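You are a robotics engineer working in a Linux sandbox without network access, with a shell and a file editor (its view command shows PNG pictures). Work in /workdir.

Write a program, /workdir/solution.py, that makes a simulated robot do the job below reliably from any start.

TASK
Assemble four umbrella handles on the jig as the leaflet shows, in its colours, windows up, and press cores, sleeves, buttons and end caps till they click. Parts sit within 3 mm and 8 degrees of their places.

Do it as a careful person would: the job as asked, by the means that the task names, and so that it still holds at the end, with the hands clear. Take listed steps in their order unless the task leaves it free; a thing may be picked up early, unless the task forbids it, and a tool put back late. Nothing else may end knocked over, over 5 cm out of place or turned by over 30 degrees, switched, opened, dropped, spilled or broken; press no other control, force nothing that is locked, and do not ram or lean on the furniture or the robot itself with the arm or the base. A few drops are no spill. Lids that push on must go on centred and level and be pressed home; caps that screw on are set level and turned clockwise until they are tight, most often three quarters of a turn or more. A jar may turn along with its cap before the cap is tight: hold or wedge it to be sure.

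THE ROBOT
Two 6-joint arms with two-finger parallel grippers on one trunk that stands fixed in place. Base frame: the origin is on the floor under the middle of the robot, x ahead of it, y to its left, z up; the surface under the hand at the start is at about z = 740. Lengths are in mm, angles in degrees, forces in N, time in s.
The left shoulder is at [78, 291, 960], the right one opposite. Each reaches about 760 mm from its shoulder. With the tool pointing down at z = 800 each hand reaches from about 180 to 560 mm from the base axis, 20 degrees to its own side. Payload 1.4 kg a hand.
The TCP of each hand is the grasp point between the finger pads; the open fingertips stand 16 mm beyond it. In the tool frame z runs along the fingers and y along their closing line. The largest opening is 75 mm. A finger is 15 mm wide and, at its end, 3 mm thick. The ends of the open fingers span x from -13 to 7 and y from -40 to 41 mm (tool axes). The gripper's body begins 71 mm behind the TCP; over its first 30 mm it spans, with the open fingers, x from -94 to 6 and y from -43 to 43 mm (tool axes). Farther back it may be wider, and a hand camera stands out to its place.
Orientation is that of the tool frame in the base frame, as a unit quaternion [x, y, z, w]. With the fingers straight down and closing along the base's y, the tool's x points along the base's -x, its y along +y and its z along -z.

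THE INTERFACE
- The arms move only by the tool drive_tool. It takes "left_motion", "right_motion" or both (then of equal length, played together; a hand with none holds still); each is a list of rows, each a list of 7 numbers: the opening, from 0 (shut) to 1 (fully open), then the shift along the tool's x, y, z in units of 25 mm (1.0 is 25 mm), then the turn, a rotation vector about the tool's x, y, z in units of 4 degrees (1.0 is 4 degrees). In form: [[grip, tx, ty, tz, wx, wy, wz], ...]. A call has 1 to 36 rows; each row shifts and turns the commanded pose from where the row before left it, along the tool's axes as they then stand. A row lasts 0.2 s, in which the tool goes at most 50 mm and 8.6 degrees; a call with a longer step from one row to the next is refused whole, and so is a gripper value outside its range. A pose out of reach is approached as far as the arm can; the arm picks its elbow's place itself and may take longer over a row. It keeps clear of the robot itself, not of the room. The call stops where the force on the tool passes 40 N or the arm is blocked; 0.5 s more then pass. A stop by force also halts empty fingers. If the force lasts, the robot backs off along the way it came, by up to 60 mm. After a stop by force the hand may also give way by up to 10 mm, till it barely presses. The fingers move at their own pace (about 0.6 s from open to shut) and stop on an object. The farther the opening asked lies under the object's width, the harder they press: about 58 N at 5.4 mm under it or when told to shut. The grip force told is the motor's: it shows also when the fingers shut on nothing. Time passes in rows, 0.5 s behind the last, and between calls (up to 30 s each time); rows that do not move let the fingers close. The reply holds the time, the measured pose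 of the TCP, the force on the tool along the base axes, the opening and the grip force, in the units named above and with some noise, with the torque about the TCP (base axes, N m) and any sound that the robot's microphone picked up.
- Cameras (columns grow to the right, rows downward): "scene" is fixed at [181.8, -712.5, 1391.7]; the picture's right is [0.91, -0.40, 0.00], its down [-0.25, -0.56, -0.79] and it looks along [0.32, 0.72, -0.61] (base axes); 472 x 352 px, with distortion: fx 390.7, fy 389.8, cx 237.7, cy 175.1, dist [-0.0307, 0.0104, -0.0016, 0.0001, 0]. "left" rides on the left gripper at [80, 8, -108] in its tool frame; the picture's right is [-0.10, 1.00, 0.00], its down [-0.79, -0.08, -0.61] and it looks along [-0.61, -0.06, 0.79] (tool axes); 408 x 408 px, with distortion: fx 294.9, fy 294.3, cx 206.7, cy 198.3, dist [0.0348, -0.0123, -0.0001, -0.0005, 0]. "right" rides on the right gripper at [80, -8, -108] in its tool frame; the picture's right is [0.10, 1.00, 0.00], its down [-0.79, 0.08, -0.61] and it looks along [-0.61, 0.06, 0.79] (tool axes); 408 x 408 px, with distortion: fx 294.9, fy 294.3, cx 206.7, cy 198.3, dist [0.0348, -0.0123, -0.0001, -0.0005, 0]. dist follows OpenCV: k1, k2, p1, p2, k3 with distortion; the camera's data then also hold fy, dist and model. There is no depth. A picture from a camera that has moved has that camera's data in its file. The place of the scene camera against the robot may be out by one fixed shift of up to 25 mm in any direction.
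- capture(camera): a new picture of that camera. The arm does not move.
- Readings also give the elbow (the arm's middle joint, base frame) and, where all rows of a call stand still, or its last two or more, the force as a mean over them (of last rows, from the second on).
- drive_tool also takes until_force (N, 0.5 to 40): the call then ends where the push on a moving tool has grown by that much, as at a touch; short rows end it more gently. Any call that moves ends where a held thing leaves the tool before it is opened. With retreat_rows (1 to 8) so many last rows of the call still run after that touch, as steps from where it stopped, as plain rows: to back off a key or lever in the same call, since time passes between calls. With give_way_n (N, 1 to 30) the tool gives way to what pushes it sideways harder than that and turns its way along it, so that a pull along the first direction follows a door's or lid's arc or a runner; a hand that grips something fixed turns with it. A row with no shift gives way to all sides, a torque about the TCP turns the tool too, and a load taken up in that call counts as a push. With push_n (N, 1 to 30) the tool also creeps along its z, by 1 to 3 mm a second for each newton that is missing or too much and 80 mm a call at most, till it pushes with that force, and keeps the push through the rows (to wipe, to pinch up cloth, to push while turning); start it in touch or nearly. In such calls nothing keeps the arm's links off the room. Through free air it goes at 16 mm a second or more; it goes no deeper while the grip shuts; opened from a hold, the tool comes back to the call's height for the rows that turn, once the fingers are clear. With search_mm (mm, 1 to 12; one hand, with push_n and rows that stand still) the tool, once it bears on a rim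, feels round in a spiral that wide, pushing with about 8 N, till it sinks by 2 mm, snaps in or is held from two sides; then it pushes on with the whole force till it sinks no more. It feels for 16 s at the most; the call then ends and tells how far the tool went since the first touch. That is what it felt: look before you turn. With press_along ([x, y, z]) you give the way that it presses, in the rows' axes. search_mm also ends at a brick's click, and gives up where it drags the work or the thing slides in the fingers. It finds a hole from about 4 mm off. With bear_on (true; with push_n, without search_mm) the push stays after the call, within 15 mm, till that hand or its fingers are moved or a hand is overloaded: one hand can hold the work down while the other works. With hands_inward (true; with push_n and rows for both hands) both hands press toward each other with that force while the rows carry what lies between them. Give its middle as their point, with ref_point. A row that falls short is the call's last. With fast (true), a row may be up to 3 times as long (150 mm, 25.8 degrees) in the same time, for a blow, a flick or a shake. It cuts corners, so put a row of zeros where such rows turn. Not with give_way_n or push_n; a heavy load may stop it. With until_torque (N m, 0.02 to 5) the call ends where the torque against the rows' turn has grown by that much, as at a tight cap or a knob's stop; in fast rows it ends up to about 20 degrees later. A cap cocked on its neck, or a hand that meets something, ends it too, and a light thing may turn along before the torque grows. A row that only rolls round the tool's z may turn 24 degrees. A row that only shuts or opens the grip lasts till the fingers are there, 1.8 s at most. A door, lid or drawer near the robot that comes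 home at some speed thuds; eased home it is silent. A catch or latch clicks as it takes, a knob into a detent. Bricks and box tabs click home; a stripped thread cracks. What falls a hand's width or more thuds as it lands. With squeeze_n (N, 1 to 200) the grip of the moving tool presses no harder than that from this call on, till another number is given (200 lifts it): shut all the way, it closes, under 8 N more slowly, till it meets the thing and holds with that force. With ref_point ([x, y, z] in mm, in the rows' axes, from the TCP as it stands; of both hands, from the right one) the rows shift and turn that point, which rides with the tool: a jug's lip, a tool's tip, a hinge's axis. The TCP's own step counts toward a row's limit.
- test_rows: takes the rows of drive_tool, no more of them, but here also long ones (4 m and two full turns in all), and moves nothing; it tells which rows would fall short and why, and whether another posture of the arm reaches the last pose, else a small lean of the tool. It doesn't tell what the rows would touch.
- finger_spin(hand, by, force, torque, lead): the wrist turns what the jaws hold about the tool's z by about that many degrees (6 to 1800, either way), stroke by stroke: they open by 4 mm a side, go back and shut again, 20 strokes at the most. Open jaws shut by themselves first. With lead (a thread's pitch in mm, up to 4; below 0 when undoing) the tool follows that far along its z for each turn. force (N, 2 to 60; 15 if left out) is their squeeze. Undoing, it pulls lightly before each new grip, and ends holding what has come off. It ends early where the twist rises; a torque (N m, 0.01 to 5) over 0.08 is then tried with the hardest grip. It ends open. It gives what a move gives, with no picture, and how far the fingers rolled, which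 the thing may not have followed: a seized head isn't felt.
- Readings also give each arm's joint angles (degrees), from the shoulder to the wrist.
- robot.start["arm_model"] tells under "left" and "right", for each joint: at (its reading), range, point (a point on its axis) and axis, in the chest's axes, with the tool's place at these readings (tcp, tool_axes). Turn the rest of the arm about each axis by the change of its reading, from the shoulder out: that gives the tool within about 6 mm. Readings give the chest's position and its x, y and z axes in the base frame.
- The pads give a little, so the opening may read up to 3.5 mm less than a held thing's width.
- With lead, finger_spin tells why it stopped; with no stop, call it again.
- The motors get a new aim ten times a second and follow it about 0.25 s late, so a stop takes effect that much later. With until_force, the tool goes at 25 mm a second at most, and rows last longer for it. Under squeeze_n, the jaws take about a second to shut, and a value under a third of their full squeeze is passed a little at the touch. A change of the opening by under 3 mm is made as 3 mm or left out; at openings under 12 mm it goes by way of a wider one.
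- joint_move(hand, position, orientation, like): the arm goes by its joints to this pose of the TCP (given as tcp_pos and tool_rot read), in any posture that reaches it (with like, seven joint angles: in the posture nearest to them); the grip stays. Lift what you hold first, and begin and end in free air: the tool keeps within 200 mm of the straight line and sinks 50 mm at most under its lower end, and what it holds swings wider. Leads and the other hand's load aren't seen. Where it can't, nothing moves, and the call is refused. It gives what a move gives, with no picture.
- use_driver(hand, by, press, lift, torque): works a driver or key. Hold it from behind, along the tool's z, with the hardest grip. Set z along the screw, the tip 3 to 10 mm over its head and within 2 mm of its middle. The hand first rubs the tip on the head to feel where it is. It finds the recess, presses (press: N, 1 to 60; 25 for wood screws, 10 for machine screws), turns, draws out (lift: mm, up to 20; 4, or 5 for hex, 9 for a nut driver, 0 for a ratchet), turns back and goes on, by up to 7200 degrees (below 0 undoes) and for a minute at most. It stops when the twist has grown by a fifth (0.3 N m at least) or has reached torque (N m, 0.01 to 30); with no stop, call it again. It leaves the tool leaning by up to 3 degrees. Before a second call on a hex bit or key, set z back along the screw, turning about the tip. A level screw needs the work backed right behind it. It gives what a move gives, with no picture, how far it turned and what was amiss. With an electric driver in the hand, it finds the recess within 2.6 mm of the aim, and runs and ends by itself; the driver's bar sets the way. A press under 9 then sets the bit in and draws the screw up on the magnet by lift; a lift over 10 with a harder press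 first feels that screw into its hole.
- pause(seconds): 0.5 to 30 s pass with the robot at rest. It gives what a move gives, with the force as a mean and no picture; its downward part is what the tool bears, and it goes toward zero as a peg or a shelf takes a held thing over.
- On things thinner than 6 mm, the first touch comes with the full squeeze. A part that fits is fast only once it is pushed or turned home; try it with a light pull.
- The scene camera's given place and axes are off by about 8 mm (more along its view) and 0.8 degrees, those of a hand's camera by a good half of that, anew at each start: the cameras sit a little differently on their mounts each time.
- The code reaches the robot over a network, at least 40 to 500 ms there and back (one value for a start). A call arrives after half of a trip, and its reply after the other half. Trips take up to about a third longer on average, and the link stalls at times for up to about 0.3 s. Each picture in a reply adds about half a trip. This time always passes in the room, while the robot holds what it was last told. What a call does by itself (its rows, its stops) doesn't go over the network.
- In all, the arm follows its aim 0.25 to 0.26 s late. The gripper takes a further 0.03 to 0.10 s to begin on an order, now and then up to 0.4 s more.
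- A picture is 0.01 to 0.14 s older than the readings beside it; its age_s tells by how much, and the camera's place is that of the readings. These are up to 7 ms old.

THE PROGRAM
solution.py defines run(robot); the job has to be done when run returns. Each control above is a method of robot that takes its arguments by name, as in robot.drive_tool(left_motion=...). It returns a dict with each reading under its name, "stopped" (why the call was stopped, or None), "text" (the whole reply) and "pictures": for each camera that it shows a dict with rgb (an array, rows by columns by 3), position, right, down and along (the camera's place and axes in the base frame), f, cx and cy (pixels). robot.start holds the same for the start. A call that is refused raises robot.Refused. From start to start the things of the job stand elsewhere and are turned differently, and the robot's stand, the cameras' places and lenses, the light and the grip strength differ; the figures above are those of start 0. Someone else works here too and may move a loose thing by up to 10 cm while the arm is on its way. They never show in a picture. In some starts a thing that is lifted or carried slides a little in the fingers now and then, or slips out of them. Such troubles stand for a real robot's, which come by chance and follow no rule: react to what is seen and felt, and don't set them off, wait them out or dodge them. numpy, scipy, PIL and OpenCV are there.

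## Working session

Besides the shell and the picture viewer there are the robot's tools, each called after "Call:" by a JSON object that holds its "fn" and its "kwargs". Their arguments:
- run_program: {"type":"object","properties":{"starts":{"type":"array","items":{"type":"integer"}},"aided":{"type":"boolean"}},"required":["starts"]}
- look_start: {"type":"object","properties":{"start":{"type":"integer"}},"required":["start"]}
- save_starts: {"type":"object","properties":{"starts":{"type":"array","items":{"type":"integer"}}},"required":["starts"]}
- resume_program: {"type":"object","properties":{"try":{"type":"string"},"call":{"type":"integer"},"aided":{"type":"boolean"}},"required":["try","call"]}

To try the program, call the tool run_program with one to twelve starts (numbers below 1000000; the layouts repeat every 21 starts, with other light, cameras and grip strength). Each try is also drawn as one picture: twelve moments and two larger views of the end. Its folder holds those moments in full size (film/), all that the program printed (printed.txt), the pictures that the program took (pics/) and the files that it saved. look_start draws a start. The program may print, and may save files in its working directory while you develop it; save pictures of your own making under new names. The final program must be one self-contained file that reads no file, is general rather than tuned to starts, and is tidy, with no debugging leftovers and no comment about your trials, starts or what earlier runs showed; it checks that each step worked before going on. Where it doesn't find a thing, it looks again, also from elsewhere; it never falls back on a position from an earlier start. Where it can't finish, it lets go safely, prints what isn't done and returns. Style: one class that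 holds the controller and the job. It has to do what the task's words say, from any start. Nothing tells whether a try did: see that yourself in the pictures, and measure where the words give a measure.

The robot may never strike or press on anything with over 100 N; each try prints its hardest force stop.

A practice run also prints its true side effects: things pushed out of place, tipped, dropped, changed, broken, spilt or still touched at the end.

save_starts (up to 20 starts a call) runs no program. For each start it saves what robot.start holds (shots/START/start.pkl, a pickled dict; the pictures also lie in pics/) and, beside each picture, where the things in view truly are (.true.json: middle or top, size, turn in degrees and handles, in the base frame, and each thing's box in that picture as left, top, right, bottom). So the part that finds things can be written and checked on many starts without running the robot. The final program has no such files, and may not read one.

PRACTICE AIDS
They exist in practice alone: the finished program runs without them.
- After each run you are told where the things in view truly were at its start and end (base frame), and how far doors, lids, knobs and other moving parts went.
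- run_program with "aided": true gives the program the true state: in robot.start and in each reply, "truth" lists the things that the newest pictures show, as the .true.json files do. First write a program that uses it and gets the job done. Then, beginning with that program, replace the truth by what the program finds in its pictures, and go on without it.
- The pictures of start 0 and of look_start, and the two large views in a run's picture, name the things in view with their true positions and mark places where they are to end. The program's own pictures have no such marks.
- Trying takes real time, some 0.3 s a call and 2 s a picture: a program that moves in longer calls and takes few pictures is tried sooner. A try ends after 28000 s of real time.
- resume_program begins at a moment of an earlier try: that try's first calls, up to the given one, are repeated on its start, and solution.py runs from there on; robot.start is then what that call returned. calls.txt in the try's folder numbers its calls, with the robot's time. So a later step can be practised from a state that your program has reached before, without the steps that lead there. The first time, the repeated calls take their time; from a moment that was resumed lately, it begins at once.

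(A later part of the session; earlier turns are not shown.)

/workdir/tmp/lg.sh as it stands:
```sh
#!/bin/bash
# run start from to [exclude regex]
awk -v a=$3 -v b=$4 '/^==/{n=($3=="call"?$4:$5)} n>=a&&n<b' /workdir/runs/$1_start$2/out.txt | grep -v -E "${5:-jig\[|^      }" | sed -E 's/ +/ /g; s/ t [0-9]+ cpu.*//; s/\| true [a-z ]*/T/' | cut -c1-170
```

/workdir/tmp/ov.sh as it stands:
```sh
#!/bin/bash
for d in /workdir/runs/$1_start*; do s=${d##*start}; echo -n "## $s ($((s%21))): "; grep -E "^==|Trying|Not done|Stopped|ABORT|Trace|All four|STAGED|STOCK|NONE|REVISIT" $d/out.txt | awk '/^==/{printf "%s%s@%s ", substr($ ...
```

```bash
cd /workdir && bash tmp/ov.sh 028
```

```text
## 63 (0): SURVEY cle@82 S S S cor0@158 cor1@197 cor2@240 cor3@278 cat0@320 cat1@362 cat2@395 cat3@429 sle0@464 sle1@507 sle2@550 sle3@603 but0@654 S but0@680 S but0@790 S but0@812 but1@868 but2@976 [button does not go in] but2@1110 [button does not go in] but2@1244 but3@1295 [button does not go in] but3@1430 [arm met something on its w] but3@1487 [button does not go in] but3@1614 cap0@1672 cap1@1716 cap2@1755 cap3@1789 [All four handles are assem] end@1831 
## 64 (1): SURVEY cle@82 S cor0@108 cor1@163 cor2@204 cor3@247 cat0@285 cat1@324 cat2@359 cat3@395 sle0@444 sle1@492 sle2@534 sle3@580 but0@619 but1@674 S but1@699 [button is not where it was] but1@708 but2@772 NONE but2@784 SURVEY S but2@866 but3@923 cap0@982 cap1@1021 cap2@1058 cap3@1112 [All four handles are assem] end@1157 
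## 65 (2): SURVEY cor0@80 cor1@130 cor2@172 cor3@215 cat0@254 cat1@298 cat2@338 cat3@370 sle0@423 sle1@477 sle2@526 sle3@573 but0@636 S but0@667 but1@717 S but1@738 but2@786 but3@840 cap0@899 cap1@940 cap2@978 cap3@1020 [All four handles are assem] end@1061 
## 67 (4): SURVEY cle@77 S cor0@105 cor1@150 cor2@192 cor3@234 cat0@271 cat1@305 cat2@355 cat3@412 sle0@453 sle1@517 sle2@563 sle3@605 but0@658 S but0@684 S but0@708 S but0@810 S but0@833 but1@889 S but1@916 but2@973 but3@1045 S but3@1070 cap0@1124 cap1@1166 cap2@1210 cap3@1253 [All four handles are assem] end@1307 
## 68 (5): SURVEY cor0@82 cor1@128 cor2@170 cor3@210 cat0@247 cat1@287 cat2@322 cat3@358 sle0@414 sle1@467 sle2@505 sle3@551 but0@591 [fingers do not get round t] but0@610 S but0@631 but1@681 but2@730 [arm met something on its w] but2@736 SURVEY [arm met something on its w] but2@800 SURVEY S but2@878 but3@936 cap0@988 cap1@1032 cap2@1069 cap3@1111 [All four handles are assem] end@1153 
## 72 (9): SURVEY cor0@77 cor1@122 cor2@168 cor3@212 cat0@248 cat1@284 cat2@336 S cat2@357 cat3@408 S cat3@435 S cat3@456 sle0@494 sle1@547 sle2@593 sle3@631 but0@674 S but0@697 but1@757 S but1@778 S but1@806 S but1@916 S but1@945 S but1@965 but2@1014 S but2@1037 but3@1092 [button does not go in] but3@1233 cap0@1289 cap1@1335 cap2@1376 cap3@1418 [All four handles are assem] end@1471 
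## 74 (11): SURVEY cle@78 S cor0@102 cor1@147 S cor1@168 cor2@211 cor3@256 cat0@298 cat1@334 cat2@365 cat3@402 sle0@466 sle1@511 sle2@559 sle3@596 but0@649 S but0@676 but1@735 S but1@760 but2@816 but3@870 S but3@974 S but3@995 cap0@1069 cap1@1109 cap2@1149 cap3@1190 [All four handles are assem] end@1228 
## 76 (13): SURVEY cle@77 S [catch is not where it was ] cle@112 S cor0@142 cor1@185 cor2@231 cor3@267 cat0@310 cat1@388 cat2@446 cat3@479 S cat3@503 S cat3@525 sle0@602 sle1@645 sle2@688 sle3@728 but0@778 S but0@805 but1@860 but2@917 but3@980 cap0@1030 cap1@1070 cap2@1109 cap3@1156 [All four handles are assem] end@1192 
## 77 (14): SURVEY cle@83 S cor0@109 cor1@157 cor2@203 cor3@242 cat0@284 cat1@320 cat2@359 cat3@410 sle0@471 sle1@521 sle2@569 sle3@619 but0@672 S but0@697 S but0@796 S but0@821 S but0@846 S but0@871 but1@936 S but1@963 but2@1021 but3@1074 [button does not go in] but3@1212 cap0@1282 cap1@1342 cap2@1400 cap3@1438 [All four handles are assem] end@1492 
## 78 (15): SURVEY cle@77 S [arm met something on its w] cor0@124 cor1@176 [core does not go in] cor1@295 cor2@332 cor3@372 cat0@414 cat1@452 [arm met something on its w] cat1@458 S cat1@483 cat2@524 cat3@568 SURVEY sle0@662 sle1@714 sle2@765 sle3@814 but0@883 S but0@909 but1@968 but2@1020 but3@1076 [Trying again: a pose is ou] but3@1129 cap0@1181 cap1@1225 cap2@1262 cap3@1300 [All four handles are assem] end@1338 
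## 79 (16): SURVEY cle@78 S S [button is not where it was] cle@134 S cor0@161 cor1@204 cor2@250 cor3@290 cat0@331 cat1@366 cat2@402 S cat2@424 cat3@475 S cat3@495 sle0@523 sle1@573 sle2@617 sle3@671 but0@725 but1@784 but2@854 [button does not go in] but2@995 but3@1060 cap0@1110 cap1@1153 cap2@1192 cap3@1233 [All four handles are assem] end@1279 
## 81 (18): SURVEY cle@80 S S cor0@127 cor1@165 cor2@206 cor3@248 cat0@289 cat1@327 cat2@359 cat3@404 sle0@463 sle1@503 sle2@550 sle3@596 but0@641 S but0@665 but1@720 but2@779 [fingers missed the button] but2@800 but3@864 cap0@918 cap1@960 cap2@996 cap3@1030 [All four handles are assem] end@1070 
```

```bash
cd /workdir && cp -r src src_ctx11 && bash tmp/lg.sh 028 63 976 1110 | cut -c1-140 | head -90
```

```text
== button 2 call 976
 inspect[976+5] black button (411 -166 744) yaw -56 tilt 3 s1.04 -> (412 -166 744) yaw -58 tilt 4 s1.04 T(412 -166 744) yaw 124.0 tilt 0
 pick[981] right cost 1.2 w 11.2 open 25.2 [ -3. 0. 17.3 0. -25. 0. ] tool [-16. -20. -56.]
 locate[983] button True [ 0.55 0.7 0.8 -0.58 0.47 0.32] T(412 -166 744) yaw 124.0 tilt 0
 locate[985] button True [-0.61 -0.1 0.15 0.24 0.03 0.09] T(412 -166 744) yaw 124.0 tilt 0
 locate[987] button True [-0.51 -0.21 -0.2 0.32 -0.36 0.05] T(412 -166 744) yaw 124.0 tilt 0
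 floor 0.47
 settle 0.51 in 4 
 grip[995] gap 10.2 Q 0.72 [-0.05 0.08 0.83 0.1 -0.61 -0.05] 
 mount[995]
 grip[997] gap 10.2 Q 0.69 [ 0.12 0.04 0.47 0.25 -0.01 -0.07] 
 grip[999] gap 10.2 Q 0.53 [-0.13 -0.03 0.71 0.16 0.11 -0.04] 
 slide 15.8 (-5.8 0.8) r[ 0.4 -0.9 -0.2] -> 5.2 (-2.4 3.3) r[ 1.1 -1.3 -0.1]
 touch 1.19
 slide 4.2 (-1.5 3.4) r[ 1.1 -1.3 -0.1] -> 18.1 (2.5 7.5) r[ 1.6 -2.1 -0.1]
 grip[1004] gap 10.2 Q 0.49 [ 0.04 -0.01 0.06 -0.02 -0.15 -0.07] 
 settle 7.57 in 4 [ 3.56 -1.09 1.38 0.03 -2.39 -0.32]
 grip[1009] gap 10.2 Q 0.47 [-2.25 0.07 2.16 1.48 -0.13 -0.07] SLID
 settle 7.11 in 4 [ 0.36 -3.43 -1.92 -0.4 -1.78 -0.14]
 slide 8.0 (-0.3 3.4) r[0.4 1.8 0.1] -> 12.3 (4.1 6.6) r[1. 0.8 0.1]
 nudge (2.2, 1.3) 22.3 (0.0 8.0) r[1. 1.3 0.4]
 grip[1017] gap 10.2 Q 0.62 [ 0.1 -0.04 0.03 0.01 0.05 -0.11] 
 settle 3.06 in 4 [ 1.28 0.09 -1.84 0.15 -1.89 -0.23]
 slide 7.9 (-2.7 -2.4) r[-0.2 1.9 0.2] -> 7.3 (0.1 -3.1) r[-0. 1.7 0.1]
 nudge (2.2, 1.3) 7.9 (-5.2 -3.5) r[-0.5 2.8 0.3]
 grip[1025] gap 10.2 Q 0.50 [ 0.23 -0.02 -0.01 0.04 0.08 -0.04] 
 settle 3.11 in 4 [ 1.3 0.5 -1.51 1.59 -0.8 0.11]
 slide 7.5 (-2.8 -1.7) r[-1.6 0.8 -0.1] -> 7.8 (0.4 -0.7) r[-1.2 0.3 -0.1]
 nudge (2.2, 1.3) 12.4 (-2.7 1.6) r[-1.2 0.8 0.2]
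 grip[1033] gap 10.2 Q 0.47 [-0.14 -0.01 -0.09 -0.07 -0.77 -0.06] 
 settle 7.89 in 4 [ 3.74 -1.13 1.24 0.51 -0.46 -0.4 ]
 slide 4.8 (-5.4 0.3) r[-0.5 0.5 0.4] -> 4.1 (-4.4 0.1) r[-0.4 0.3 0.3]
 nudge (2.2, 1.3) 5.6 (-9.1 1.0) r[-0.8 1. 0.6]
 grip[1041] gap 10.2 Q 0.61 [-0.06 -0.06 0.04 -0.04 -0.44 -0.04] 
 settle 9.07 in 4 [-3.03 -2.49 -5.42 2. -0.18 -0.3 ]
 slide 11.3 (2.9 2.0) r[-2. 0.2 0.3] -> 3.1 (9.1 3.5) r[-1.8 -1.2 0.2]
 nudge (2.2, 1.3) 17.6 (7.7 6.3) r[-1.3 -1.3 0.5]
 grip[1049] gap 10.2 Q 0.50 [ 0.26 0.03 0.29 -0.05 -0.15 -0.06] 
 settle 15.22 in 4 [-4.82 -4.81 -8.09 1.61 1.92 0.55]
 slide 14.1 (1.6 3.2) r[-1.6 -1.9 -0.6] -> 6.7 (5.6 4.0) r[-1.4 -2.7 -0.8]
 nudge (2.2, 1.3) 7.0 (-0.2 2.9) r[-1.7 -1.3 -0.5]
 grip[1057] gap 10.2 Q 0.50 [ 0.13 -0.05 0.43 0.11 -0.41 0.02] 
 settle 4.11 in 4 [ 1.93 0.67 -0.46 0.67 0.31 0.04]
 slide 6.5 (-4.9 -3.4) r[-0.7 -0.3 -0. ] -> 6.6 (-3.9 -2.9) r[-0.5 -0.5 -0.1]
 nudge (2.2, 1.3) 6.6 (-5.8 -1.7) r[-0.6 -0.2 0.1]
 grip[1065] gap 10.2 Q 0.63 [-0.03 0.05 0.22 0.02 -0.46 -0.1 ] 
 settle 9.67 in 4 [ 0.51 -4.43 -4.43 1.95 -0.51 -0.06]
 slide 10.3 (-2.1 2.9) r[-2. 0.5 0.1] -> 10.8 (-0.4 4.5) r[-1.7 0.2 0.1]
 nudge (2.2, 1.3) 27.1 (-3.4 12.0) r[-0.9 -0.3 0.7]
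 grip[1073] gap 10.2 Q 0.51 [ 0.04 -0.01 0.2 0.03 -0.63 -0.08] 
 settle 15.65 in 4 [-4.41 -6.18 -4.42 1.84 0.21 -1. ]
 slide 10.2 (2.8 3.6) r[-1.8 -0.2 1. ] -> 10.0 (5.5 4.4) r[-1.6 -0.7 0.9]
 nudge (2.2, 1.3) 10.5 (1.6 2.4) r[-2. 0.3 0.9]
 grip[1081] gap 10.2 Q 0.55 [ 0.37 -0.08 0.32 0.04 0.05 -0.09] 
 settle 39.06 in 2 [ -9.6 -12.67 -27.22 -1.53 0.89 0.61]
 slide 33.7 (6.3 9.1) r[ 1.5 -0.9 -0.6] -> 8.3 (11.0 9.2) r[ 1.4 -2. -0.8]
 nudge (2.2, 1.3) 13.1 (7.5 10.1) r[ 1.2 -1.1 -0.7]
 grip[1087] gap 10.2 Q 0.52 [ 0.13 0.03 0.33 -0.06 -0.47 0.03] 
 settle 2.29 in 4 [ 0.78 -0.53 -1.39 1. -1.31 -0.2 ]
 slide 7.4 (-3.8 -2.2) r[-1. 1.3 0.2] -> 8.4 (-1.9 1.0) r[-0.5 0.7 0.3]
 nudge (2.2, 1.3) 12.6 (-6.0 1.1) r[-0.7 1.8 0.5]
 grip[1095] gap 10.2 Q 0.59 [ 0.13 0.06 0.3 0. -0.31 -0.03] 
 settle 17.98 in 1 [ -0.9 -5.99 -15.93 -1.12 -0.68 -0.41]
 slide 22.0 (-1.3 2.9) r[1.1 0.7 0.4] -> 6.3 (3.4 5.1) r[1.7 0.3 0.3]
 nudge (2.2, 1.3) 9.7 (-2.2 8.5) r[1.5 1.4 0.8]
Trying again: the button does not go in
 in enter < mount < fit_part < persist call 1098
 settle 2.54 in 2 [ 5.28 3.58 4.16 -0.33 0.1 0.07]
```

```bash
cd /workdir && cat src/c_models.py
```

```text
# ---------------------------------------------------------------------------------- the things

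TABLE, PEG_HEIGHT, PITCH = 740., 781.8, 80.
PEGS = PITCH * np.array([1.5, .5, -.5, -1.5])
SCREWS = np.array(list(product((-64, -12.82), (-149.54, 149.54), [-33.85])))
SLEEVES = ('black', 'blue', 'pink', 'teal')
BUTTONS = ('red', 'white', 'black', 'yellow')


def finger_shape(gap):
    """The fingers' edges, and the hand as it hides things from its camera, in the tool's frame."""
    edges, solids = [], [block(-94, 7, -48, 48, -100, -64), block(-94, 7, -gap / 2 - 33, gap / 2 + 33, -72, -63.5)]
    for side in (-1, 1):
        def corners(*points):
            return [(x, side * (gap / 2 + y), z) for x, y, z in points]
        edges.append(path(corners((5.85, 2.83, 15.7), (6.05, 7.45, -11.17), (6.2, 17.88, -36.47)), step=2))
        edges.append(line(*corners((5.8, .1, 15.76), (5.8, 1.7, 15.76)), step=.5))
        if gap > 40:
            edges.append(path(corners((4, 0, 15.9), (-5, 0, 15.9), (-17.24, .04, 2.5), (-28.97, .8, -10.6),
                                      (-43.2, 1.8, -26.2))))
        for cuts in (((16, -5, 2.8), (-11, -29.5, 7.5)), ((-11, -29.5, 7.5), (-56, -78, 28), (-64, -94, 28))):
            solids.append(np.array(corners(*[(x, y, z) for z, back, thick in cuts for x in (back, 6) for y in (0, thick)])))
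    return shape(edges, solids)


def jig_shape(half=159.49, thick=17.33, top=13.95, plate=-33.85, front=-74.15, lx=9.20, lh=5.77, lw=13.72, ih=3.54, iw=4.87,
              collar=8.94, cl=13.95, pin=4.88, pl=24.31, er=3.65, sr=4.28):
    edges = [line((x, -half, z), (x, half, z), step=7, weight=weight)
             for x, z, weight in ((0, top, .5), (thick, top, .5), (front, plate, .5), (0, plate, .2))]
    solids = [block(0, thick, -half, half, plate, top), block(front, thick, -half, half, plate - 8, plate)]
    for side in (-1, 1):
        y = side * half
        edges.append(path([(thick, y, top), (0, y, top), (0, y, plate), (front, y, plate)], step=4))
    edges += [arc(z, sr, y, x, count=10, weight=.5)[:, [2, 1, 0, 5, 4, 3, 6, 7]] for x, y, z in SCREWS]
    for y in PEGS:
        edges += [rectangle(lx - lh, lx + lh, y - lw, y + lw, top), rectangle(lx - ih, lx + ih, y - iw, y + iw, top),
                  flanks((-cl, y, 0), (0, y, 0), collar, step=3.3), flanks((-pl, y, 0), (-cl, y, 0), pin, step=3.3),
                  arc(-cl, collar, y, count=14, weight=.5), arc(-pl, er, y, count=8, weight=.5)]
        solids += [drum(-cl, 0, collar, y), drum(-pl, -cl, pin, y)]
    return shape(edges, solids)


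def core_shape(front=26.46, back=-1.96, radius=16.76, stem=5.68, tail=-26.46, flat=11.81, f0=2.45, f1=21.36, fw=12.64, s0=7.84, s1=16.07,
               sw=12.35, rim=16.37, brim=16.66):
    edges = [flanks((back, 0, 0), (front - 1, 0, 0), radius, step=2), flanks((tail, 0, 0), (back, 0, 0), stem, step=2),
             arc(front, rim), arc(back, brim), arc(tail, stem, start=-80, end=80, count=7, weight=.6)]
    slot = [rectangle(s0, s1, -sw, sw, flat, step=2, weight=.7), rectangle(f0, f1, -fw, fw, flat, step=2, weight=.4)]
    body = drum(f0, f1, radius)
    body[:, 2] = np.minimum(body[:, 2], flat)
    return marked(edges, slot, [body, drum(back, f0, radius), drum(f1, front, rim), drum(tail, back, stem)])


def sleeve_shape(front=42., back=-35.6, radius=18.85, rim=19.45, brim=19.15, boss=8.55, tail=-42., w0=17.25, w1=35.5, ww=6.8,
                 bulge=19.75):
    angle, sill = np.degrees(np.arcsin(ww / radius)), np.sqrt(radius ** 2 - ww ** 2)
    edges = [flanks((back + 2, 0, 0), (front - 1, 0, 0), bulge, step=3.5), arc(front, rim), arc(back, brim, weight=.6),
             arc(tail, boss, count=20, weight=.6), flanks((tail, 0, 0), (back, 0, 0), boss, weight=.6)]
    window = [arc(x, radius, start=-.7 * angle, end=.7 * angle, count=8) for x in (w0, w1)]
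    window += [line((w0 + 2, y, sill), (w1 - 2, y, sill), step=1.3) for y in (-ww, ww)]
    return marked(edges, window, [drum(back, front, brim), drum(tail, back, boss)])


def cap_shape(front=6.5, back=-5.8, radius=20., rim=19.8, brim=19.):
    edges = [flanks((back + 1, 0, 0), (front, 0, 0), radius, step=1.5), arc(front, rim, count=48), arc(back, brim, count=48)]
    return shape(edges, [np.vstack([drum(front, front, rim), drum(back, back, brim)])])


def rounded_square(half, low, high, lower, upper):
    """Corners (y, z) of a square whose lower and upper corners are rounded."""
    corners = []
    for y, z, radius, start in ((half, high, upper, 0), (half, low, lower, 90), (-half, low, lower, 180), (-half, high, upper, 270)):
        centre = np.array([y, z]) - radius * np.sign([y, z])
        corners += [centre + radius * np.array([np.sin(a), np.cos(a)]) for a in np.radians(start + np.arange(4) * 30)]
    return np.array(corners + corners[:1])


def catch_shape(thick=3.27, half=11.3, low=-12.86, high=11.8, lower=8.38, upper=5.94, ih=7.56, il=-9.58, iu=8.72, ir=4.92, hx=8.63, hy=6.32,
                top=11.34, under=9.97, rib=12.7):
    outer, inner = rounded_square(half, low, high, lower, upper), rounded_square(ih, il, iu, ir, 2)
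    edges = [path([(x, y, z) for y, z in ring[:-1]], step=2.2, weight=weight)
             for x in (-thick, thick) for ring, weight in ((outer, 1), (inner, .6))]
    edges += [line((-hx, y, rib), (hx, y, rib), step=1.8) for y in (-hy, hy)] + [rectangle(-hx, hx, -hy, hy, under, step=1.8, weight=.7)]
    edges += [line((x, 1.8 - hy, top), (x, hy - 1.8, top), step=1.3, weight=.7) for x in (-hx, hx)]
    solids = [np.array([(x, y, z) for x in (-thick, thick) for y, z in (*outer[i:i + 3], *inner[i:i + 3])]) for i in range(0, 16, 2)]
    return shape(edges, solids + [block(-hx, hx, -hy, hy, under, top)])


def button_shape(hx=8.16, hy=5.58, hz=4.15, radius=1.4):
    inner = np.array([hx, hy, hz]) - radius
    corners = block(*np.c_[-inner, inner].ravel())
    edges = [flanks(a, b, radius, step=1.3) for a, b in product(corners, corners) if (a < b).sum() == (a != b).sum() == 1]
    box = inner + .8 * radius
    return shape(edges, [block(*np.c_[-box, box].ravel())])


def tray_shape():
    """The holder with two rails; its frame is in the middle of its plate's top."""
    edges = [rectangle(-42.2, 42.2, -121.5, 121.5, 0, step=8), block_edges(13.5, 37.7, -113.5, 113.5, 0, 7.8, step=8)]
    edges += [line((x, -113.5, z), (x, 113.5, z), step=8)
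              for x, z in ((-29.4, 0), (-29.4, 12.5), (-24.3, 12.5), (-16.4, 12.5), (-11.6, 12.5), (-11.6, 0))]
    return shape(edges, [block(-42.2, 42.2, -121.5, 121.5, -10, 0), block(13.5, 37.7, -113.5, 113.5, 0, 7.8),
                         block(-29.4, -11.6, -113.5, 113.5, 0, 12.5)])


def hand_points(gap):
    """Points on the hand's skin, in the tool's frame: fingers, body, wrist and camera; one set for each gap."""
    return SKIN[:, :3] + np.multiply.outer(gap / 2, SKIN[:, 3:] * (0, 1, 0))


SKIN = np.array(
    [(x, side * y, z, side)
     for z, back, thick in ((16, -5, 2.8), (12, -9, 3.5), (7, -13.5, 4.4), (1, -18.5, 5.4), (-7, -26, 6.8), (-16, -34, 9.5),
                            (-26, -43, 13.7), (-38, -57, 18.5), (-54, -78, 23))
     for x in np.linspace(back, 6.2, 3 if z > 10 else 5) for side in (-1, 1) for y in (0, thick)]
    + list(product((-94, -69, -44, -19, 7), (-46, -23, 0, 23, 46), (-68,), (0,)))
    + list(product((-94, -44, 7), (-46, 46), (-101,), (0,))) + list(product((-80, -8), (-32, 0, 32), (-135, -175), (0,)))
    + [(x, y, z, 0) for x, z in ((62, -86), (96, -112), (112, -136), (35, -112)) for y in (-32, -11, 11, 32)], float)
PAD = shift(3.55, 0, -7)                                            # the tool's place from where its pads meet a round part


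def headroom(poses):
    """How far the camera, the gripper's body and the fingertips at tool poses stay above the height that they need."""
    corners = np.array([(100, 0, -116, 1), (-94, 0, -68, 1), (-78, 0, -54, 1), (-5, 0, 16, 1), (6, 0, 16, 1)])
    return (poses[..., 2, :] @ corners.T - (5, 5, 4, -.5, -.5)).min(-1)


def grasp_set(rows, symmetries):
    """Grasps from rows of the tool's pose on the part, the part's width there and a cost."""
    poses, widths, costs = map(np.array, zip(*rows))
    return Record(poses=poses, widths=widths, costs=costs, symmetries=symmetries)


def round_grasps(station, width, best_pitch, most_pitch):
    """Grasps across a round part; the last entry of a row tells whether it can go on the jig so."""
    for lean, pitch, flip in product(range(-180, 180, 10), range(-24, 61, 6), (0, 180)):
        pose = shift(station) @ turn('x', lean) @ turn('z', flip) @ turn('y', -pitch) @ DOWN @ PAD
        yield pose, width, ((pitch - best_pitch) / 18) ** 2, abs(lean) <= 30 and pitch <= most_pitch and not flip


def pinch(rotation, point):
    """The tool's pose that puts the middle of the fingertips' lower edge at a point, and no corner below it."""
    slope = np.clip(-rotation[2, 0] / .35, -1, 1)
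    position = point - apply(rotation, (.5 + 2.5 * slope, 0, 15 - 1.5 * abs(slope)))
    position[2] = point[2] - apply(rotation, [(-5, 0, 16), (6, 0, 16)])[:, 2].min()
    return shift(*position) @ rotation


def small_grasps(level, sides):
    """Grasps of a catch or button: across y from above for the jig, and across any of the sides to move it."""
    for pitch in range(0, 36, 5):
        yield pinch(turn('y', -pitch) @ DOWN, np.array([0, 0, level])), sides[0][1], ((pitch - 12) / 15) ** 2, True
    for (base, width), angle, flip, bite, aside in product(sides, range(-180, 180, 6), (0, 180), (6, 3.5, 1), (0, -3, 3)):
        pose = base @ turn('z', flip) @ turn('y', -angle) @ DOWN @ shift(aside - .5, 0, bite - 16)
        yield pose, width, (6 - bite) ** 2 / 25 + aside ** 2 / 8, False


def rough_grasps(model, pose):
    """Grasps that aren't square with a small part at a pose, for tight places."""
    turns = inv(frame(pose[:3, :3])) @ np.array([turn('z', yaw) @ turn('y', -pitch) @ turn('x', side) @ DOWN for yaw in range(-120, 121, 10)
                                                 for pitch in range(-18, 49, 6) for side in range(-30, 31, 10)])
    x, y, z = np.moveaxis(apply(inv(turns), np.vstack(model.solids + [model.edges[::3, :3]])), -1, 0)
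    for bite, aside in product((6, 4, 2, 0, -3, -6), (0, -3, 3, -6, 6)):
        def between(margin):
            return (z < bite + margin) & (x - aside < 5.5 + margin) & (x - aside > -5.5 - margin - .9 * (bite - z))
        low, high = (side * np.where(between(3), side * y, -20).max(1) for side in (-1, 1))
        share, span = between(-1.5).mean(1), sum(np.where(between(-1.5), side * y, -20).max(1) for side in (-1, 1))
        for row in np.flatnonzero((share > .2) & (span > .75 * (high - low))):
            cost = 5 + 6 * max(0, .55 - share[row]) + aside ** 2 / 20
            yield turns[row] @ shift(aside - .5, (low[row] + high[row]) / 2, bite - 16), high[row] - low[row], cost


def grounded(model, rotation):
    """The pose of a shape that is turned so and stands on z = 0."""
    return shift(z=-apply(rotation, np.vstack(model.solids))[:, 2].min()) @ rotation


def settled(kind, pose):
    """The pose in which a catch or button comes to rest that was let go at a tilt."""
    up = max(((rest @ symmetry)[2] for rest in kind.rests for symmetry in kind.grasps.symmetries), key=lambda up: up[:3] @ pose[2, :3])
    floor = apply(pose, np.vstack(kind.shape.solids))[:, 2].min()
    return frame(pose[:3, :3] @ cv2.Rodrigues(np.cross(up[:3], pose[2, :3]))[0], (*pose[:2, 3], max(floor, TABLE) + up[3]))


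def fallen(pose):
    """Where to look for a part that has dropped from a pose."""
    return shift(z=TABLE + 10 - pose[2, 3]) @ pose


def kind(name, model, grasps, seat, symmetries, rests, tilts=(), leaning=(), patch=None, **facts):
    """A kind of part.

    It goes to its seat (from the peg's root) along `way`, nose first.  It is clear of its mate
    `clear` before the seat, meets it at `entry`, is surely in it at `inside` and is let go at `short`.
    It lies turned by one of `rests`, or `leaning` on a rail; let go at one of `tilts`, it rights itself.
    """
    rows = list(grasps)
    rests, leaning, tilts = ([grounded(model, rotation) for rotation in turns]
                             for turns in ([np.eye(4), *rests], leaning, [np.eye(4), *tilts]))
    return Record(name=name, shape=model, seat=np.array(seat), grasps=grasp_set([row[:3] for row in rows], symmetries),
                  fitting=grasp_set([row[:3] for row in rows if row[3]], symmetries),
                  rests=rests, leaning=leaning, tilts=tilts,
                  patch=patch or model.solids, middle=patch[0].mean(0) if patch else np.zeros(3), **facts)


def part_kinds():
    """The kinds of parts in the leaflet's order."""
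    same, half = np.eye(4), turn('z', 180)
    pushed = dict(way=np.array([1., 0, 0]), round=True, short=0., contrast=(1., 1.), play=(1.2, 1.2), rests=[],
                  tolerance=(2, .5, .5, 2, 1.5, 1.5))
    dropped = dict(way=np.array([0., 0, -1]), round=False, aside=(0, 0), lift=0.)
    catch_sides = [(same, 22.5), (shift(z=10) @ turn('z', 90), 17.2)]
    button_sides = [(same, 11.2), (turn('z', 90), 16.3), (turn('x', 90), 8.4)]
    kinds = [
        kind('core', core_shape(), round_grasps(9, 33.2, 25, 42), (-41.8, 0, 0), nose=26.5, clear=20, entry=9, inside=5.8, aside=(0, .3), lift=0.,
             colours=['black'] * 4, area=(700, 2200), symmetries=[same], **pushed),
        kind('catch', catch_shape(), small_grasps(-1., catch_sides), (-29.85, 0, 4.2), nose=13, clear=32, entry=21.3, inside=18.1, short=10.5,
             play=(.75, 2), tolerance=(.4, .9, 1.5, 3, 2, 1.5), contrast=(.7, 2.5), colours=['beige'] * 4, area=(90, 750),
             symmetries=[same, half], rests=[turn('y', 77), turn('x', 90)],
             tilts=[turn(axis, side * angle) for axis, angle in (('x', 15), ('y', 6)) for side in (-1, 1)], **dropped),
        kind('sleeve', sleeve_shape(), round_grasps(-4, 39.3, 14, 42), (-55.6, 0, 0), nose=42, clear=62, entry=30.2, inside=27, aside=(0, .8),
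             lift=2.2, colours=SLEEVES, area=(1300, 4300), symmetries=[same], **pushed),
        kind('button', button_shape(), small_grasps(.3, button_sides), (-29.5, 0, 21), nose=4.2, clear=16, entry=4., inside=2.6, short=0.,
             play=(1, 1), tolerance=(.5, .5, 1.2, 3, 3, 1.5), contrast=(.6, 3), colours=BUTTONS, area=(55, 400),
             symmetries=[same, half, turn('x', 180), turn('y', 180)], rests=[turn('x', 90), turn('y', 90)],
             leaning=[turn('x', 40), turn('y', 25), turn('y', 50)],
             tilts=[turn(axis, side * 22) for axis in 'xy' for side in (-1, 1)], **dropped),
        kind('cap', cap_shape(), round_grasps(-.5, 40, 30, 54), (-97.8, 0, 0), nose=6.5, clear=20, entry=6.5, inside=4.6, aside=(0, -.6), lift=0.,
             colours=['white'] * 4, area=(130, 800), symmetries=[turn('x', roll) for roll in range(-30, 31, 10)],
             patch=[np.vstack([arc(x, 20, start=-52, end=52, count=7)[:, :3] for x in (-4, 6)])], **pushed)]
    return {entry.name: entry for entry in kinds}
```

```bash
cd /workdir && cat src/e_move.py && grep -H drag runs/028_start*/out.txt | cut -c10-200
```

```text
    def links(self, hand):
        arm = self.arms[hand]
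        return arm.joints - flex(arm.command - arm.joints)

    def strain(self, hand, joints, force):
        """How far the commands have to lead the joints for the tool to push with a force (base axes), or with each of some."""
        pose, jacobian = forward(hand, joints + self.errors[self.arms[hand].span][OFFSET])
        return np.degrees(np.degrees(force @ pose[:3, :3] @ jacobian[:3]) / 1000 / STIFFNESS)

    def friction(self, hand, way=0.):
        """How far the joints trail their commands while they turn one way (1) or the other (-1), or are at ease (0)."""
        arm = self.arms[hand]
        pose, jacobian = forward(hand, arm.joints)
        levers = -np.degrees(pose[2, :3] @ jacobian[:3])
        size = FRICTION + LEVER_FRICTION * levers + BEND_FRICTION * arm.joints + arm.drag[1]
        return IMBALANCE[hand] + arm.drag[0] + way * size

    def note_lag(self, hand, way, excess):
        """Learns from the joints that have just turned and trailed by so much more than foreseen."""
        arm, excess = self.arms[hand], np.clip(excess, -.5, .5) * way
        arm.drag = np.clip(arm.drag + [.22 * excess * way, .1 * excess], [[-.6], [-.3]], [[.6], [.3]])

    def steer(self, hand, goals, pace=1., **options):
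        """Takes the links through joint angles: each command leads by the friction of the way its joint goes."""
        now, commands, way = self.links(hand), [], np.zeros(6)
        low, easy, high = self.friction(hand, np.array([[-1], [0], [1]]))
        lead = np.clip(self.arms[hand].command - now, low, high)
        for goal in goals:
            way = np.sign(goal - now) * (np.abs(goal - now) > .04)
            lag = easy + way * (high - easy) * (1 if pace < .5 else .6)
            fresh = np.where(way, lag + flex(lag), lead)
            if pace < .5 and np.abs(fresh - lead).max() > .4:
                commands.append((now + .85 * fresh + .15 * lead, 1.))
            now, lead = np.where(way, goal, now), fresh
            commands.append((now + lead, pace))
        if self.drive({hand: commands}, 1, **options):
            raise RuntimeError('the arm met something on its way')
        if FEELING < pace < .5:
            self.note_lag(hand, way, now - self.links(hand))

    def step(self, hand, steps):
        """Turns some links by a little."""
        arm, start, way = self.arms[hand], self.links(hand), np.sign(steps)
        lag = self.friction(hand, way) - way * EASE
        lag += .18 * np.clip(start + steps + flex(lag) - arm.joints, -1, 1)
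        lag = np.where(way, lag, np.clip(arm.command - arm.joints, *self.friction(hand, np.array([[-.55], [.55]]))))
        command = start + steps + flex(lag) + lag
        if self.drive({hand: [(command + way * KICK, 1.), (command, 1.)]}):
            raise RuntimeError('the arm met something on its way')
        self.note_lag(hand, way, start + steps - self.links(hand))

    def route(self, hand, poses, step=12.):
        """The joint angles along straight lines from where the tool is through these poses."""
        points = [self.tool(hand)]
        for goal in poses:
            start = points[-1]
            way = untwist(inv(start) @ goal)
            count = int(max(norm(way[:3]), 3 * norm(way[3:])) / step + .99)
            points += [start @ twist(way * (i + 1) / count) for i in range(count)]
        goals, room = self.angles(hand, np.array(points[1:] or points))
        if room.min() < -8:
            raise RuntimeError('a pose is out of reach')
        return goals

    def move(self, hand, poses, pace=1., **options):
        """Moves the tool along straight lines."""
        self.steer(hand, self.route(hand, poses, 45 * pace), pace, **options)

    def lowest(self, hand, pose):
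        arm = self.arms[hand]
        points = [hand_points(arm.gap)] + ([apply(arm.grip, solid) for solid in arm.held.kind.shape.solids] if arm.held else [])
        return apply(pose, np.vstack(points))[:, 2].min()

    def above(self, hand, pose):
        """The pose raised over everything on the table, and drawn in as far as the arm's reach asks."""
        pose = shift(z=max(0, SAFE_HEIGHT - self.lowest(hand, pose))) @ pose
        inward = unit((base_of(hand) - pose)[:3, 3] * (1, 1, 0))
        poses = np.array([shift(*inward * length) @ pose for length in range(0, 61, 5)])
        return poses[np.argmax(np.minimum(self.angles(hand, poses)[1], 0))]

    def travel(self, hand, goal):
        """Goes to a pose over the top of everything on the table, and well round the shoulder."""
        up, over = self.above(hand, self.tool(hand)), self.above(hand, goal)
        radials = [(pose @ (0, 0, -108, 1) - base_of(hand)[:, 3])[:3] * (1, 1, 0) for pose in (up, over)]
        first, last = (shift(*unit(radial) * max(0, 205 - norm(radial))) @ pose for radial, pose in zip(radials, (up, over)))
        poses, ends = [up, first], self.angles(hand, np.array([first, last]))[0]
        self.arms[hand].drag[0] /= 2
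        if self.arms[hand].adrift:
            self.move(hand, poses, .5)
            poses = []
            with suppress(self.robot.Refused):
                self.take_command(hand, ends[0])
        count = int(np.abs(ends[1] - ends[0]).max() / 7) + 1
        for part in np.arange(1, count) / count:
            pose = first @ inv(forward(hand, ends[0])[0]) @ forward(hand, ends[0] + part * (ends[1] - ends[0]))[0]
            pose[2, 3] += max(up[2, 3] + part * (over[2, 3] - up[2, 3]) - pose[2, 3], SAFE_HEIGHT - self.lowest(hand, pose))
            poses.append(pose)
        self.move(hand, poses + [last, over, goal])

    def lift_clear(self, hand):
        """Raises a hand over everything on the table; if the robot's body is in its way, outward or else by its joints."""
        pose = self.above(hand, self.tool(hand))
        for goal in (pose, shift(*25 * unit((pose - base_of(hand))[:3, 3] * (1, 1, 0)) + (0, 0, 10)) @ pose):
            with suppress(RuntimeError):
                return self.move(hand, [goal], .4)
        return self.take_command(hand, inverse(hand, around(hand, *PARKED))[0])

    def park(self, hand):
        if norm((self.tool(hand) - around(hand, *PARKED))[:3, 3]) > 40:
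            self.travel(hand, around(hand, *PARKED))

    def make_room(self, hand):
        self.park(HANDS[hand == 'left'])

    def settle(self, hand, goal, tolerance, point=np.eye(4), tries=6):
        """Brings a frame that rides with the tool to a goal, moving only the joints that help, unless it is held up; gives the miss."""
        arm, tolerance = self.arms[hand], np.array(tolerance, float)
        for attempt in range(tries + 1):
            miss = untwist(inv(self.tool(hand) @ point) @ goal) / tolerance
            if norm(miss) < 1 or attempt == tries or norm((miss * tolerance)[:3]) > 16:
                return norm(miss)
            jacobian = adjoint(inv(point)) @ forward(hand, arm.joints)[1] / tolerance[:, None]
            options = []
            for chosen in np.array(list(product((0, 1), repeat=6))[1:]):
                slopes = jacobian * chosen
                steps = np.linalg.solve(slopes.T @ slopes + .05 * np.eye(6), slopes.T @ miss) * chosen
                options.append((norm(miss - slopes @ steps) ** 2 + .4 * norm(slopes * SCATTER) ** 2, steps))
            self.step(hand, min(options, key=lambda option: option[0])[1])

    def strongest(self, hand, joints, axes, slant):
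        """The greatest push along the first of three axes, if it may slant by so much to spare the wrist."""
        angles = np.radians(np.arange(0, 360, 15))
        ways = np.c_[np.ones(len(angles)), slant * np.sin(angles), slant * np.cos(angles)] @ axes
        forces = ways * MOST_LAG / np.abs(self.strain(hand, joints, ways)).max(1, keepdims=True)
        force = forces[np.argmax(forces @ axes[0])]
        return force * min(1, MOST_FORCE / norm(force))

    def neutral(self, hand):
        """The command that holds the arm where it is, with no push."""
        return self.links(hand) + self.friction(hand)

    def nudge(self, hand, axes, along, across):
        """Pushes lightly along the first of three axes while a side force goes round, so that an edge slips in."""
        joints = self.arms[hand].joints
        pose, jacobian = forward(hand, joints)
        steps = np.linalg.solve(jacobian, np.r_[axes[0] @ pose[:3, :3], 0, 0, 0])
        command = self.links(hand) + self.friction(hand, np.clip(steps / .05, -.8, .8) * (STIFFNESS > 50))
        forces = [(along, across * np.sin(a), across * np.cos(a)) for a in np.radians(np.arange(0, 361, 45))] + [(along, 0, 0)]
        self.drive({hand: [(command + self.strain(hand, joints, force @ axes), .5) for force in forces]})

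    def press(self, hand, axes):
        """Pushes ever harder along the first of three axes till the part clicks; tells whether it did.

        At the wrist's limit the push slants, and the big joints are rocked to free them of their friction.
        """
        joints, start, command, clicks = self.arms[hand].joints, self.tool(hand), self.neutral(hand), self.clicks
        straight, *slanted = (self.strongest(hand, joints, axes, slant) for slant in (0, .15, .3, .45))
        rocks = np.vstack([np.zeros(6), np.kron(np.eye(6)[:3], [[1], [-1]]) * FRICTION * 2, np.zeros(6)])
        steps = [(straight * size / norm(straight), rocks[:1]) for size in np.r_[4, np.arange(10, norm(straight) - 1, 4)]]
        for force, leads in steps + [(force, rocks) for force in [straight] + slanted]:
            stop = self.drive({hand: [(command + self.strain(hand, joints, force) + lead, .6) for lead in leads]})
            self.force = axes @ force
            if stop or self.clicks > clicks or norm(self.tool(hand)[:3, 3] - start[:3, 3]) > 16:
                break
        self.drive({hand: [(self.neutral(hand), 1.)]})
        return self.clicks > clicks

    def set_fingers(self, hand, opening, **options):
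        self.arms[hand].opening = opening
        self.drive({hand: []}, 1, **options)
        return self.arms[hand].gap
start63/out.txt:drag left [ 0.02 -0.04  0.11 -0.14  0.04  0.03 -0.14 -0.1   0.05  0.04  0.09 -0.04]
start63/out.txt:drag right [-0.01  0.3  -0.3   0.3  -0.07 -0.05  0.03 -0.03  0.22  0.13  0.16  0.09]
start64/out.txt:drag left [-0.06 -0.22  0.27 -0.28  0.07 -0.13  0.09 -0.05  0.02  0.18  0.03  0.12]
start64/out.txt:drag right [ 0.06  0.22 -0.2   0.16 -0.02  0.04 -0.04 -0.07 -0.08  0.01  0.16  0.03]
start65/out.txt:drag left [ 0.03 -0.14  0.06 -0.01  0.08  0.03  0.01 -0.14  0.05  0.11  0.    0.09]
start65/out.txt:drag right [-0.04  0.11 -0.   -0.03 -0.05 -0.    0.01 -0.08  0.04  0.13  0.06 -0.11]
start67/out.txt:drag left [-0.13 -0.22  0.3  -0.3   0.   -0.29  0.1   0.11  0.3   0.25  0.07  0.  ]
start67/out.txt:drag right [ 0.1   0.18  0.16 -0.3  -0.07  0.03 -0.03  0.13 -0.05  0.22 -0.11  0.02]
start68/out.txt:drag left [ 0.01 -0.03  0.08 -0.17  0.04 -0.02  0.04 -0.1  -0.06 -0.02  0.1  -0.05]
start68/out.txt:drag right [ 0.07  0.03  0.02 -0.09 -0.01  0.02 -0.09 -0.06  0.15  0.01  0.02 -0.01]
start72/out.txt:drag left [ 0.18  0.19 -0.19  0.02  0.16  0.17  0.05  0.17  0.3   0.24 -0.01 -0.04]
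start72/out.txt:drag right [ 0.08  0.17 -0.24 -0.05 -0.03 -0.01 -0.12  0.05 -0.03  0.22 -0.02  0.12]
start74/out.txt:drag left [ 0.03  0.1  -0.12  0.07  0.05 -0.03 -0.04 -0.04  0.24  0.22  0.03  0.08]
start74/out.txt:drag right [-0.   -0.03  0.16 -0.3  -0.01 -0.13  0.05 -0.07  0.17  0.05  0.01 -0.  ]
start76/out.txt:drag left [ 0.08  0.04 -0.02 -0.07 -0.02  0.02 -0.02 -0.02 -0.08  0.27  0.18  0.19]
start76/out.txt:drag right [-0.01  0.03  0.24 -0.26 -0.04 -0.14 -0.03  0.13 -0.09 -0.01  0.08  0.07]
start77/out.txt:drag left [ 0.    0.03 -0.04  0.06 -0.05 -0.03  0.02 -0.04 -0.18 -0.1   0.07  0.  ]
start77/out.txt:drag right [-0.02 -0.15  0.29 -0.23 -0.05 -0.03 -0.03  0.02  0.06  0.21  0.05 -0.06]
start78/out.txt:drag left [-0.   -0.01 -0.09  0.05 -0.02 -0.05  0.03 -0.08 -0.1   0.25  0.22  0.12]
start78/out.txt:drag right [-0.04 -0.    0.08 -0.17 -0.03 -0.13 -0.03 -0.02  0.08  0.14  0.13  0.17]
start79/out.txt:drag left [ 0.07  0.08 -0.06 -0.17  0.01 -0.14 -0.    0.02  0.03  0.07  0.15  0.16]
start79/out.txt:drag right [ 0.02  0.16 -0.3   0.21  0.1  -0.04 -0.04 -0.1   0.08  0.08  0.03 -0.05]
start81/out.txt:drag left [-0.03  0.   -0.14  0.11  0.   -0.1   0.06 -0.2   0.05  0.02  0.02  0.22]
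start81/out.txt:drag right [-0.09  0.11 -0.2   0.08 -0.08 -0.11 -0.08 -0.03  0.26  0.22  0.08 -0.02]
```

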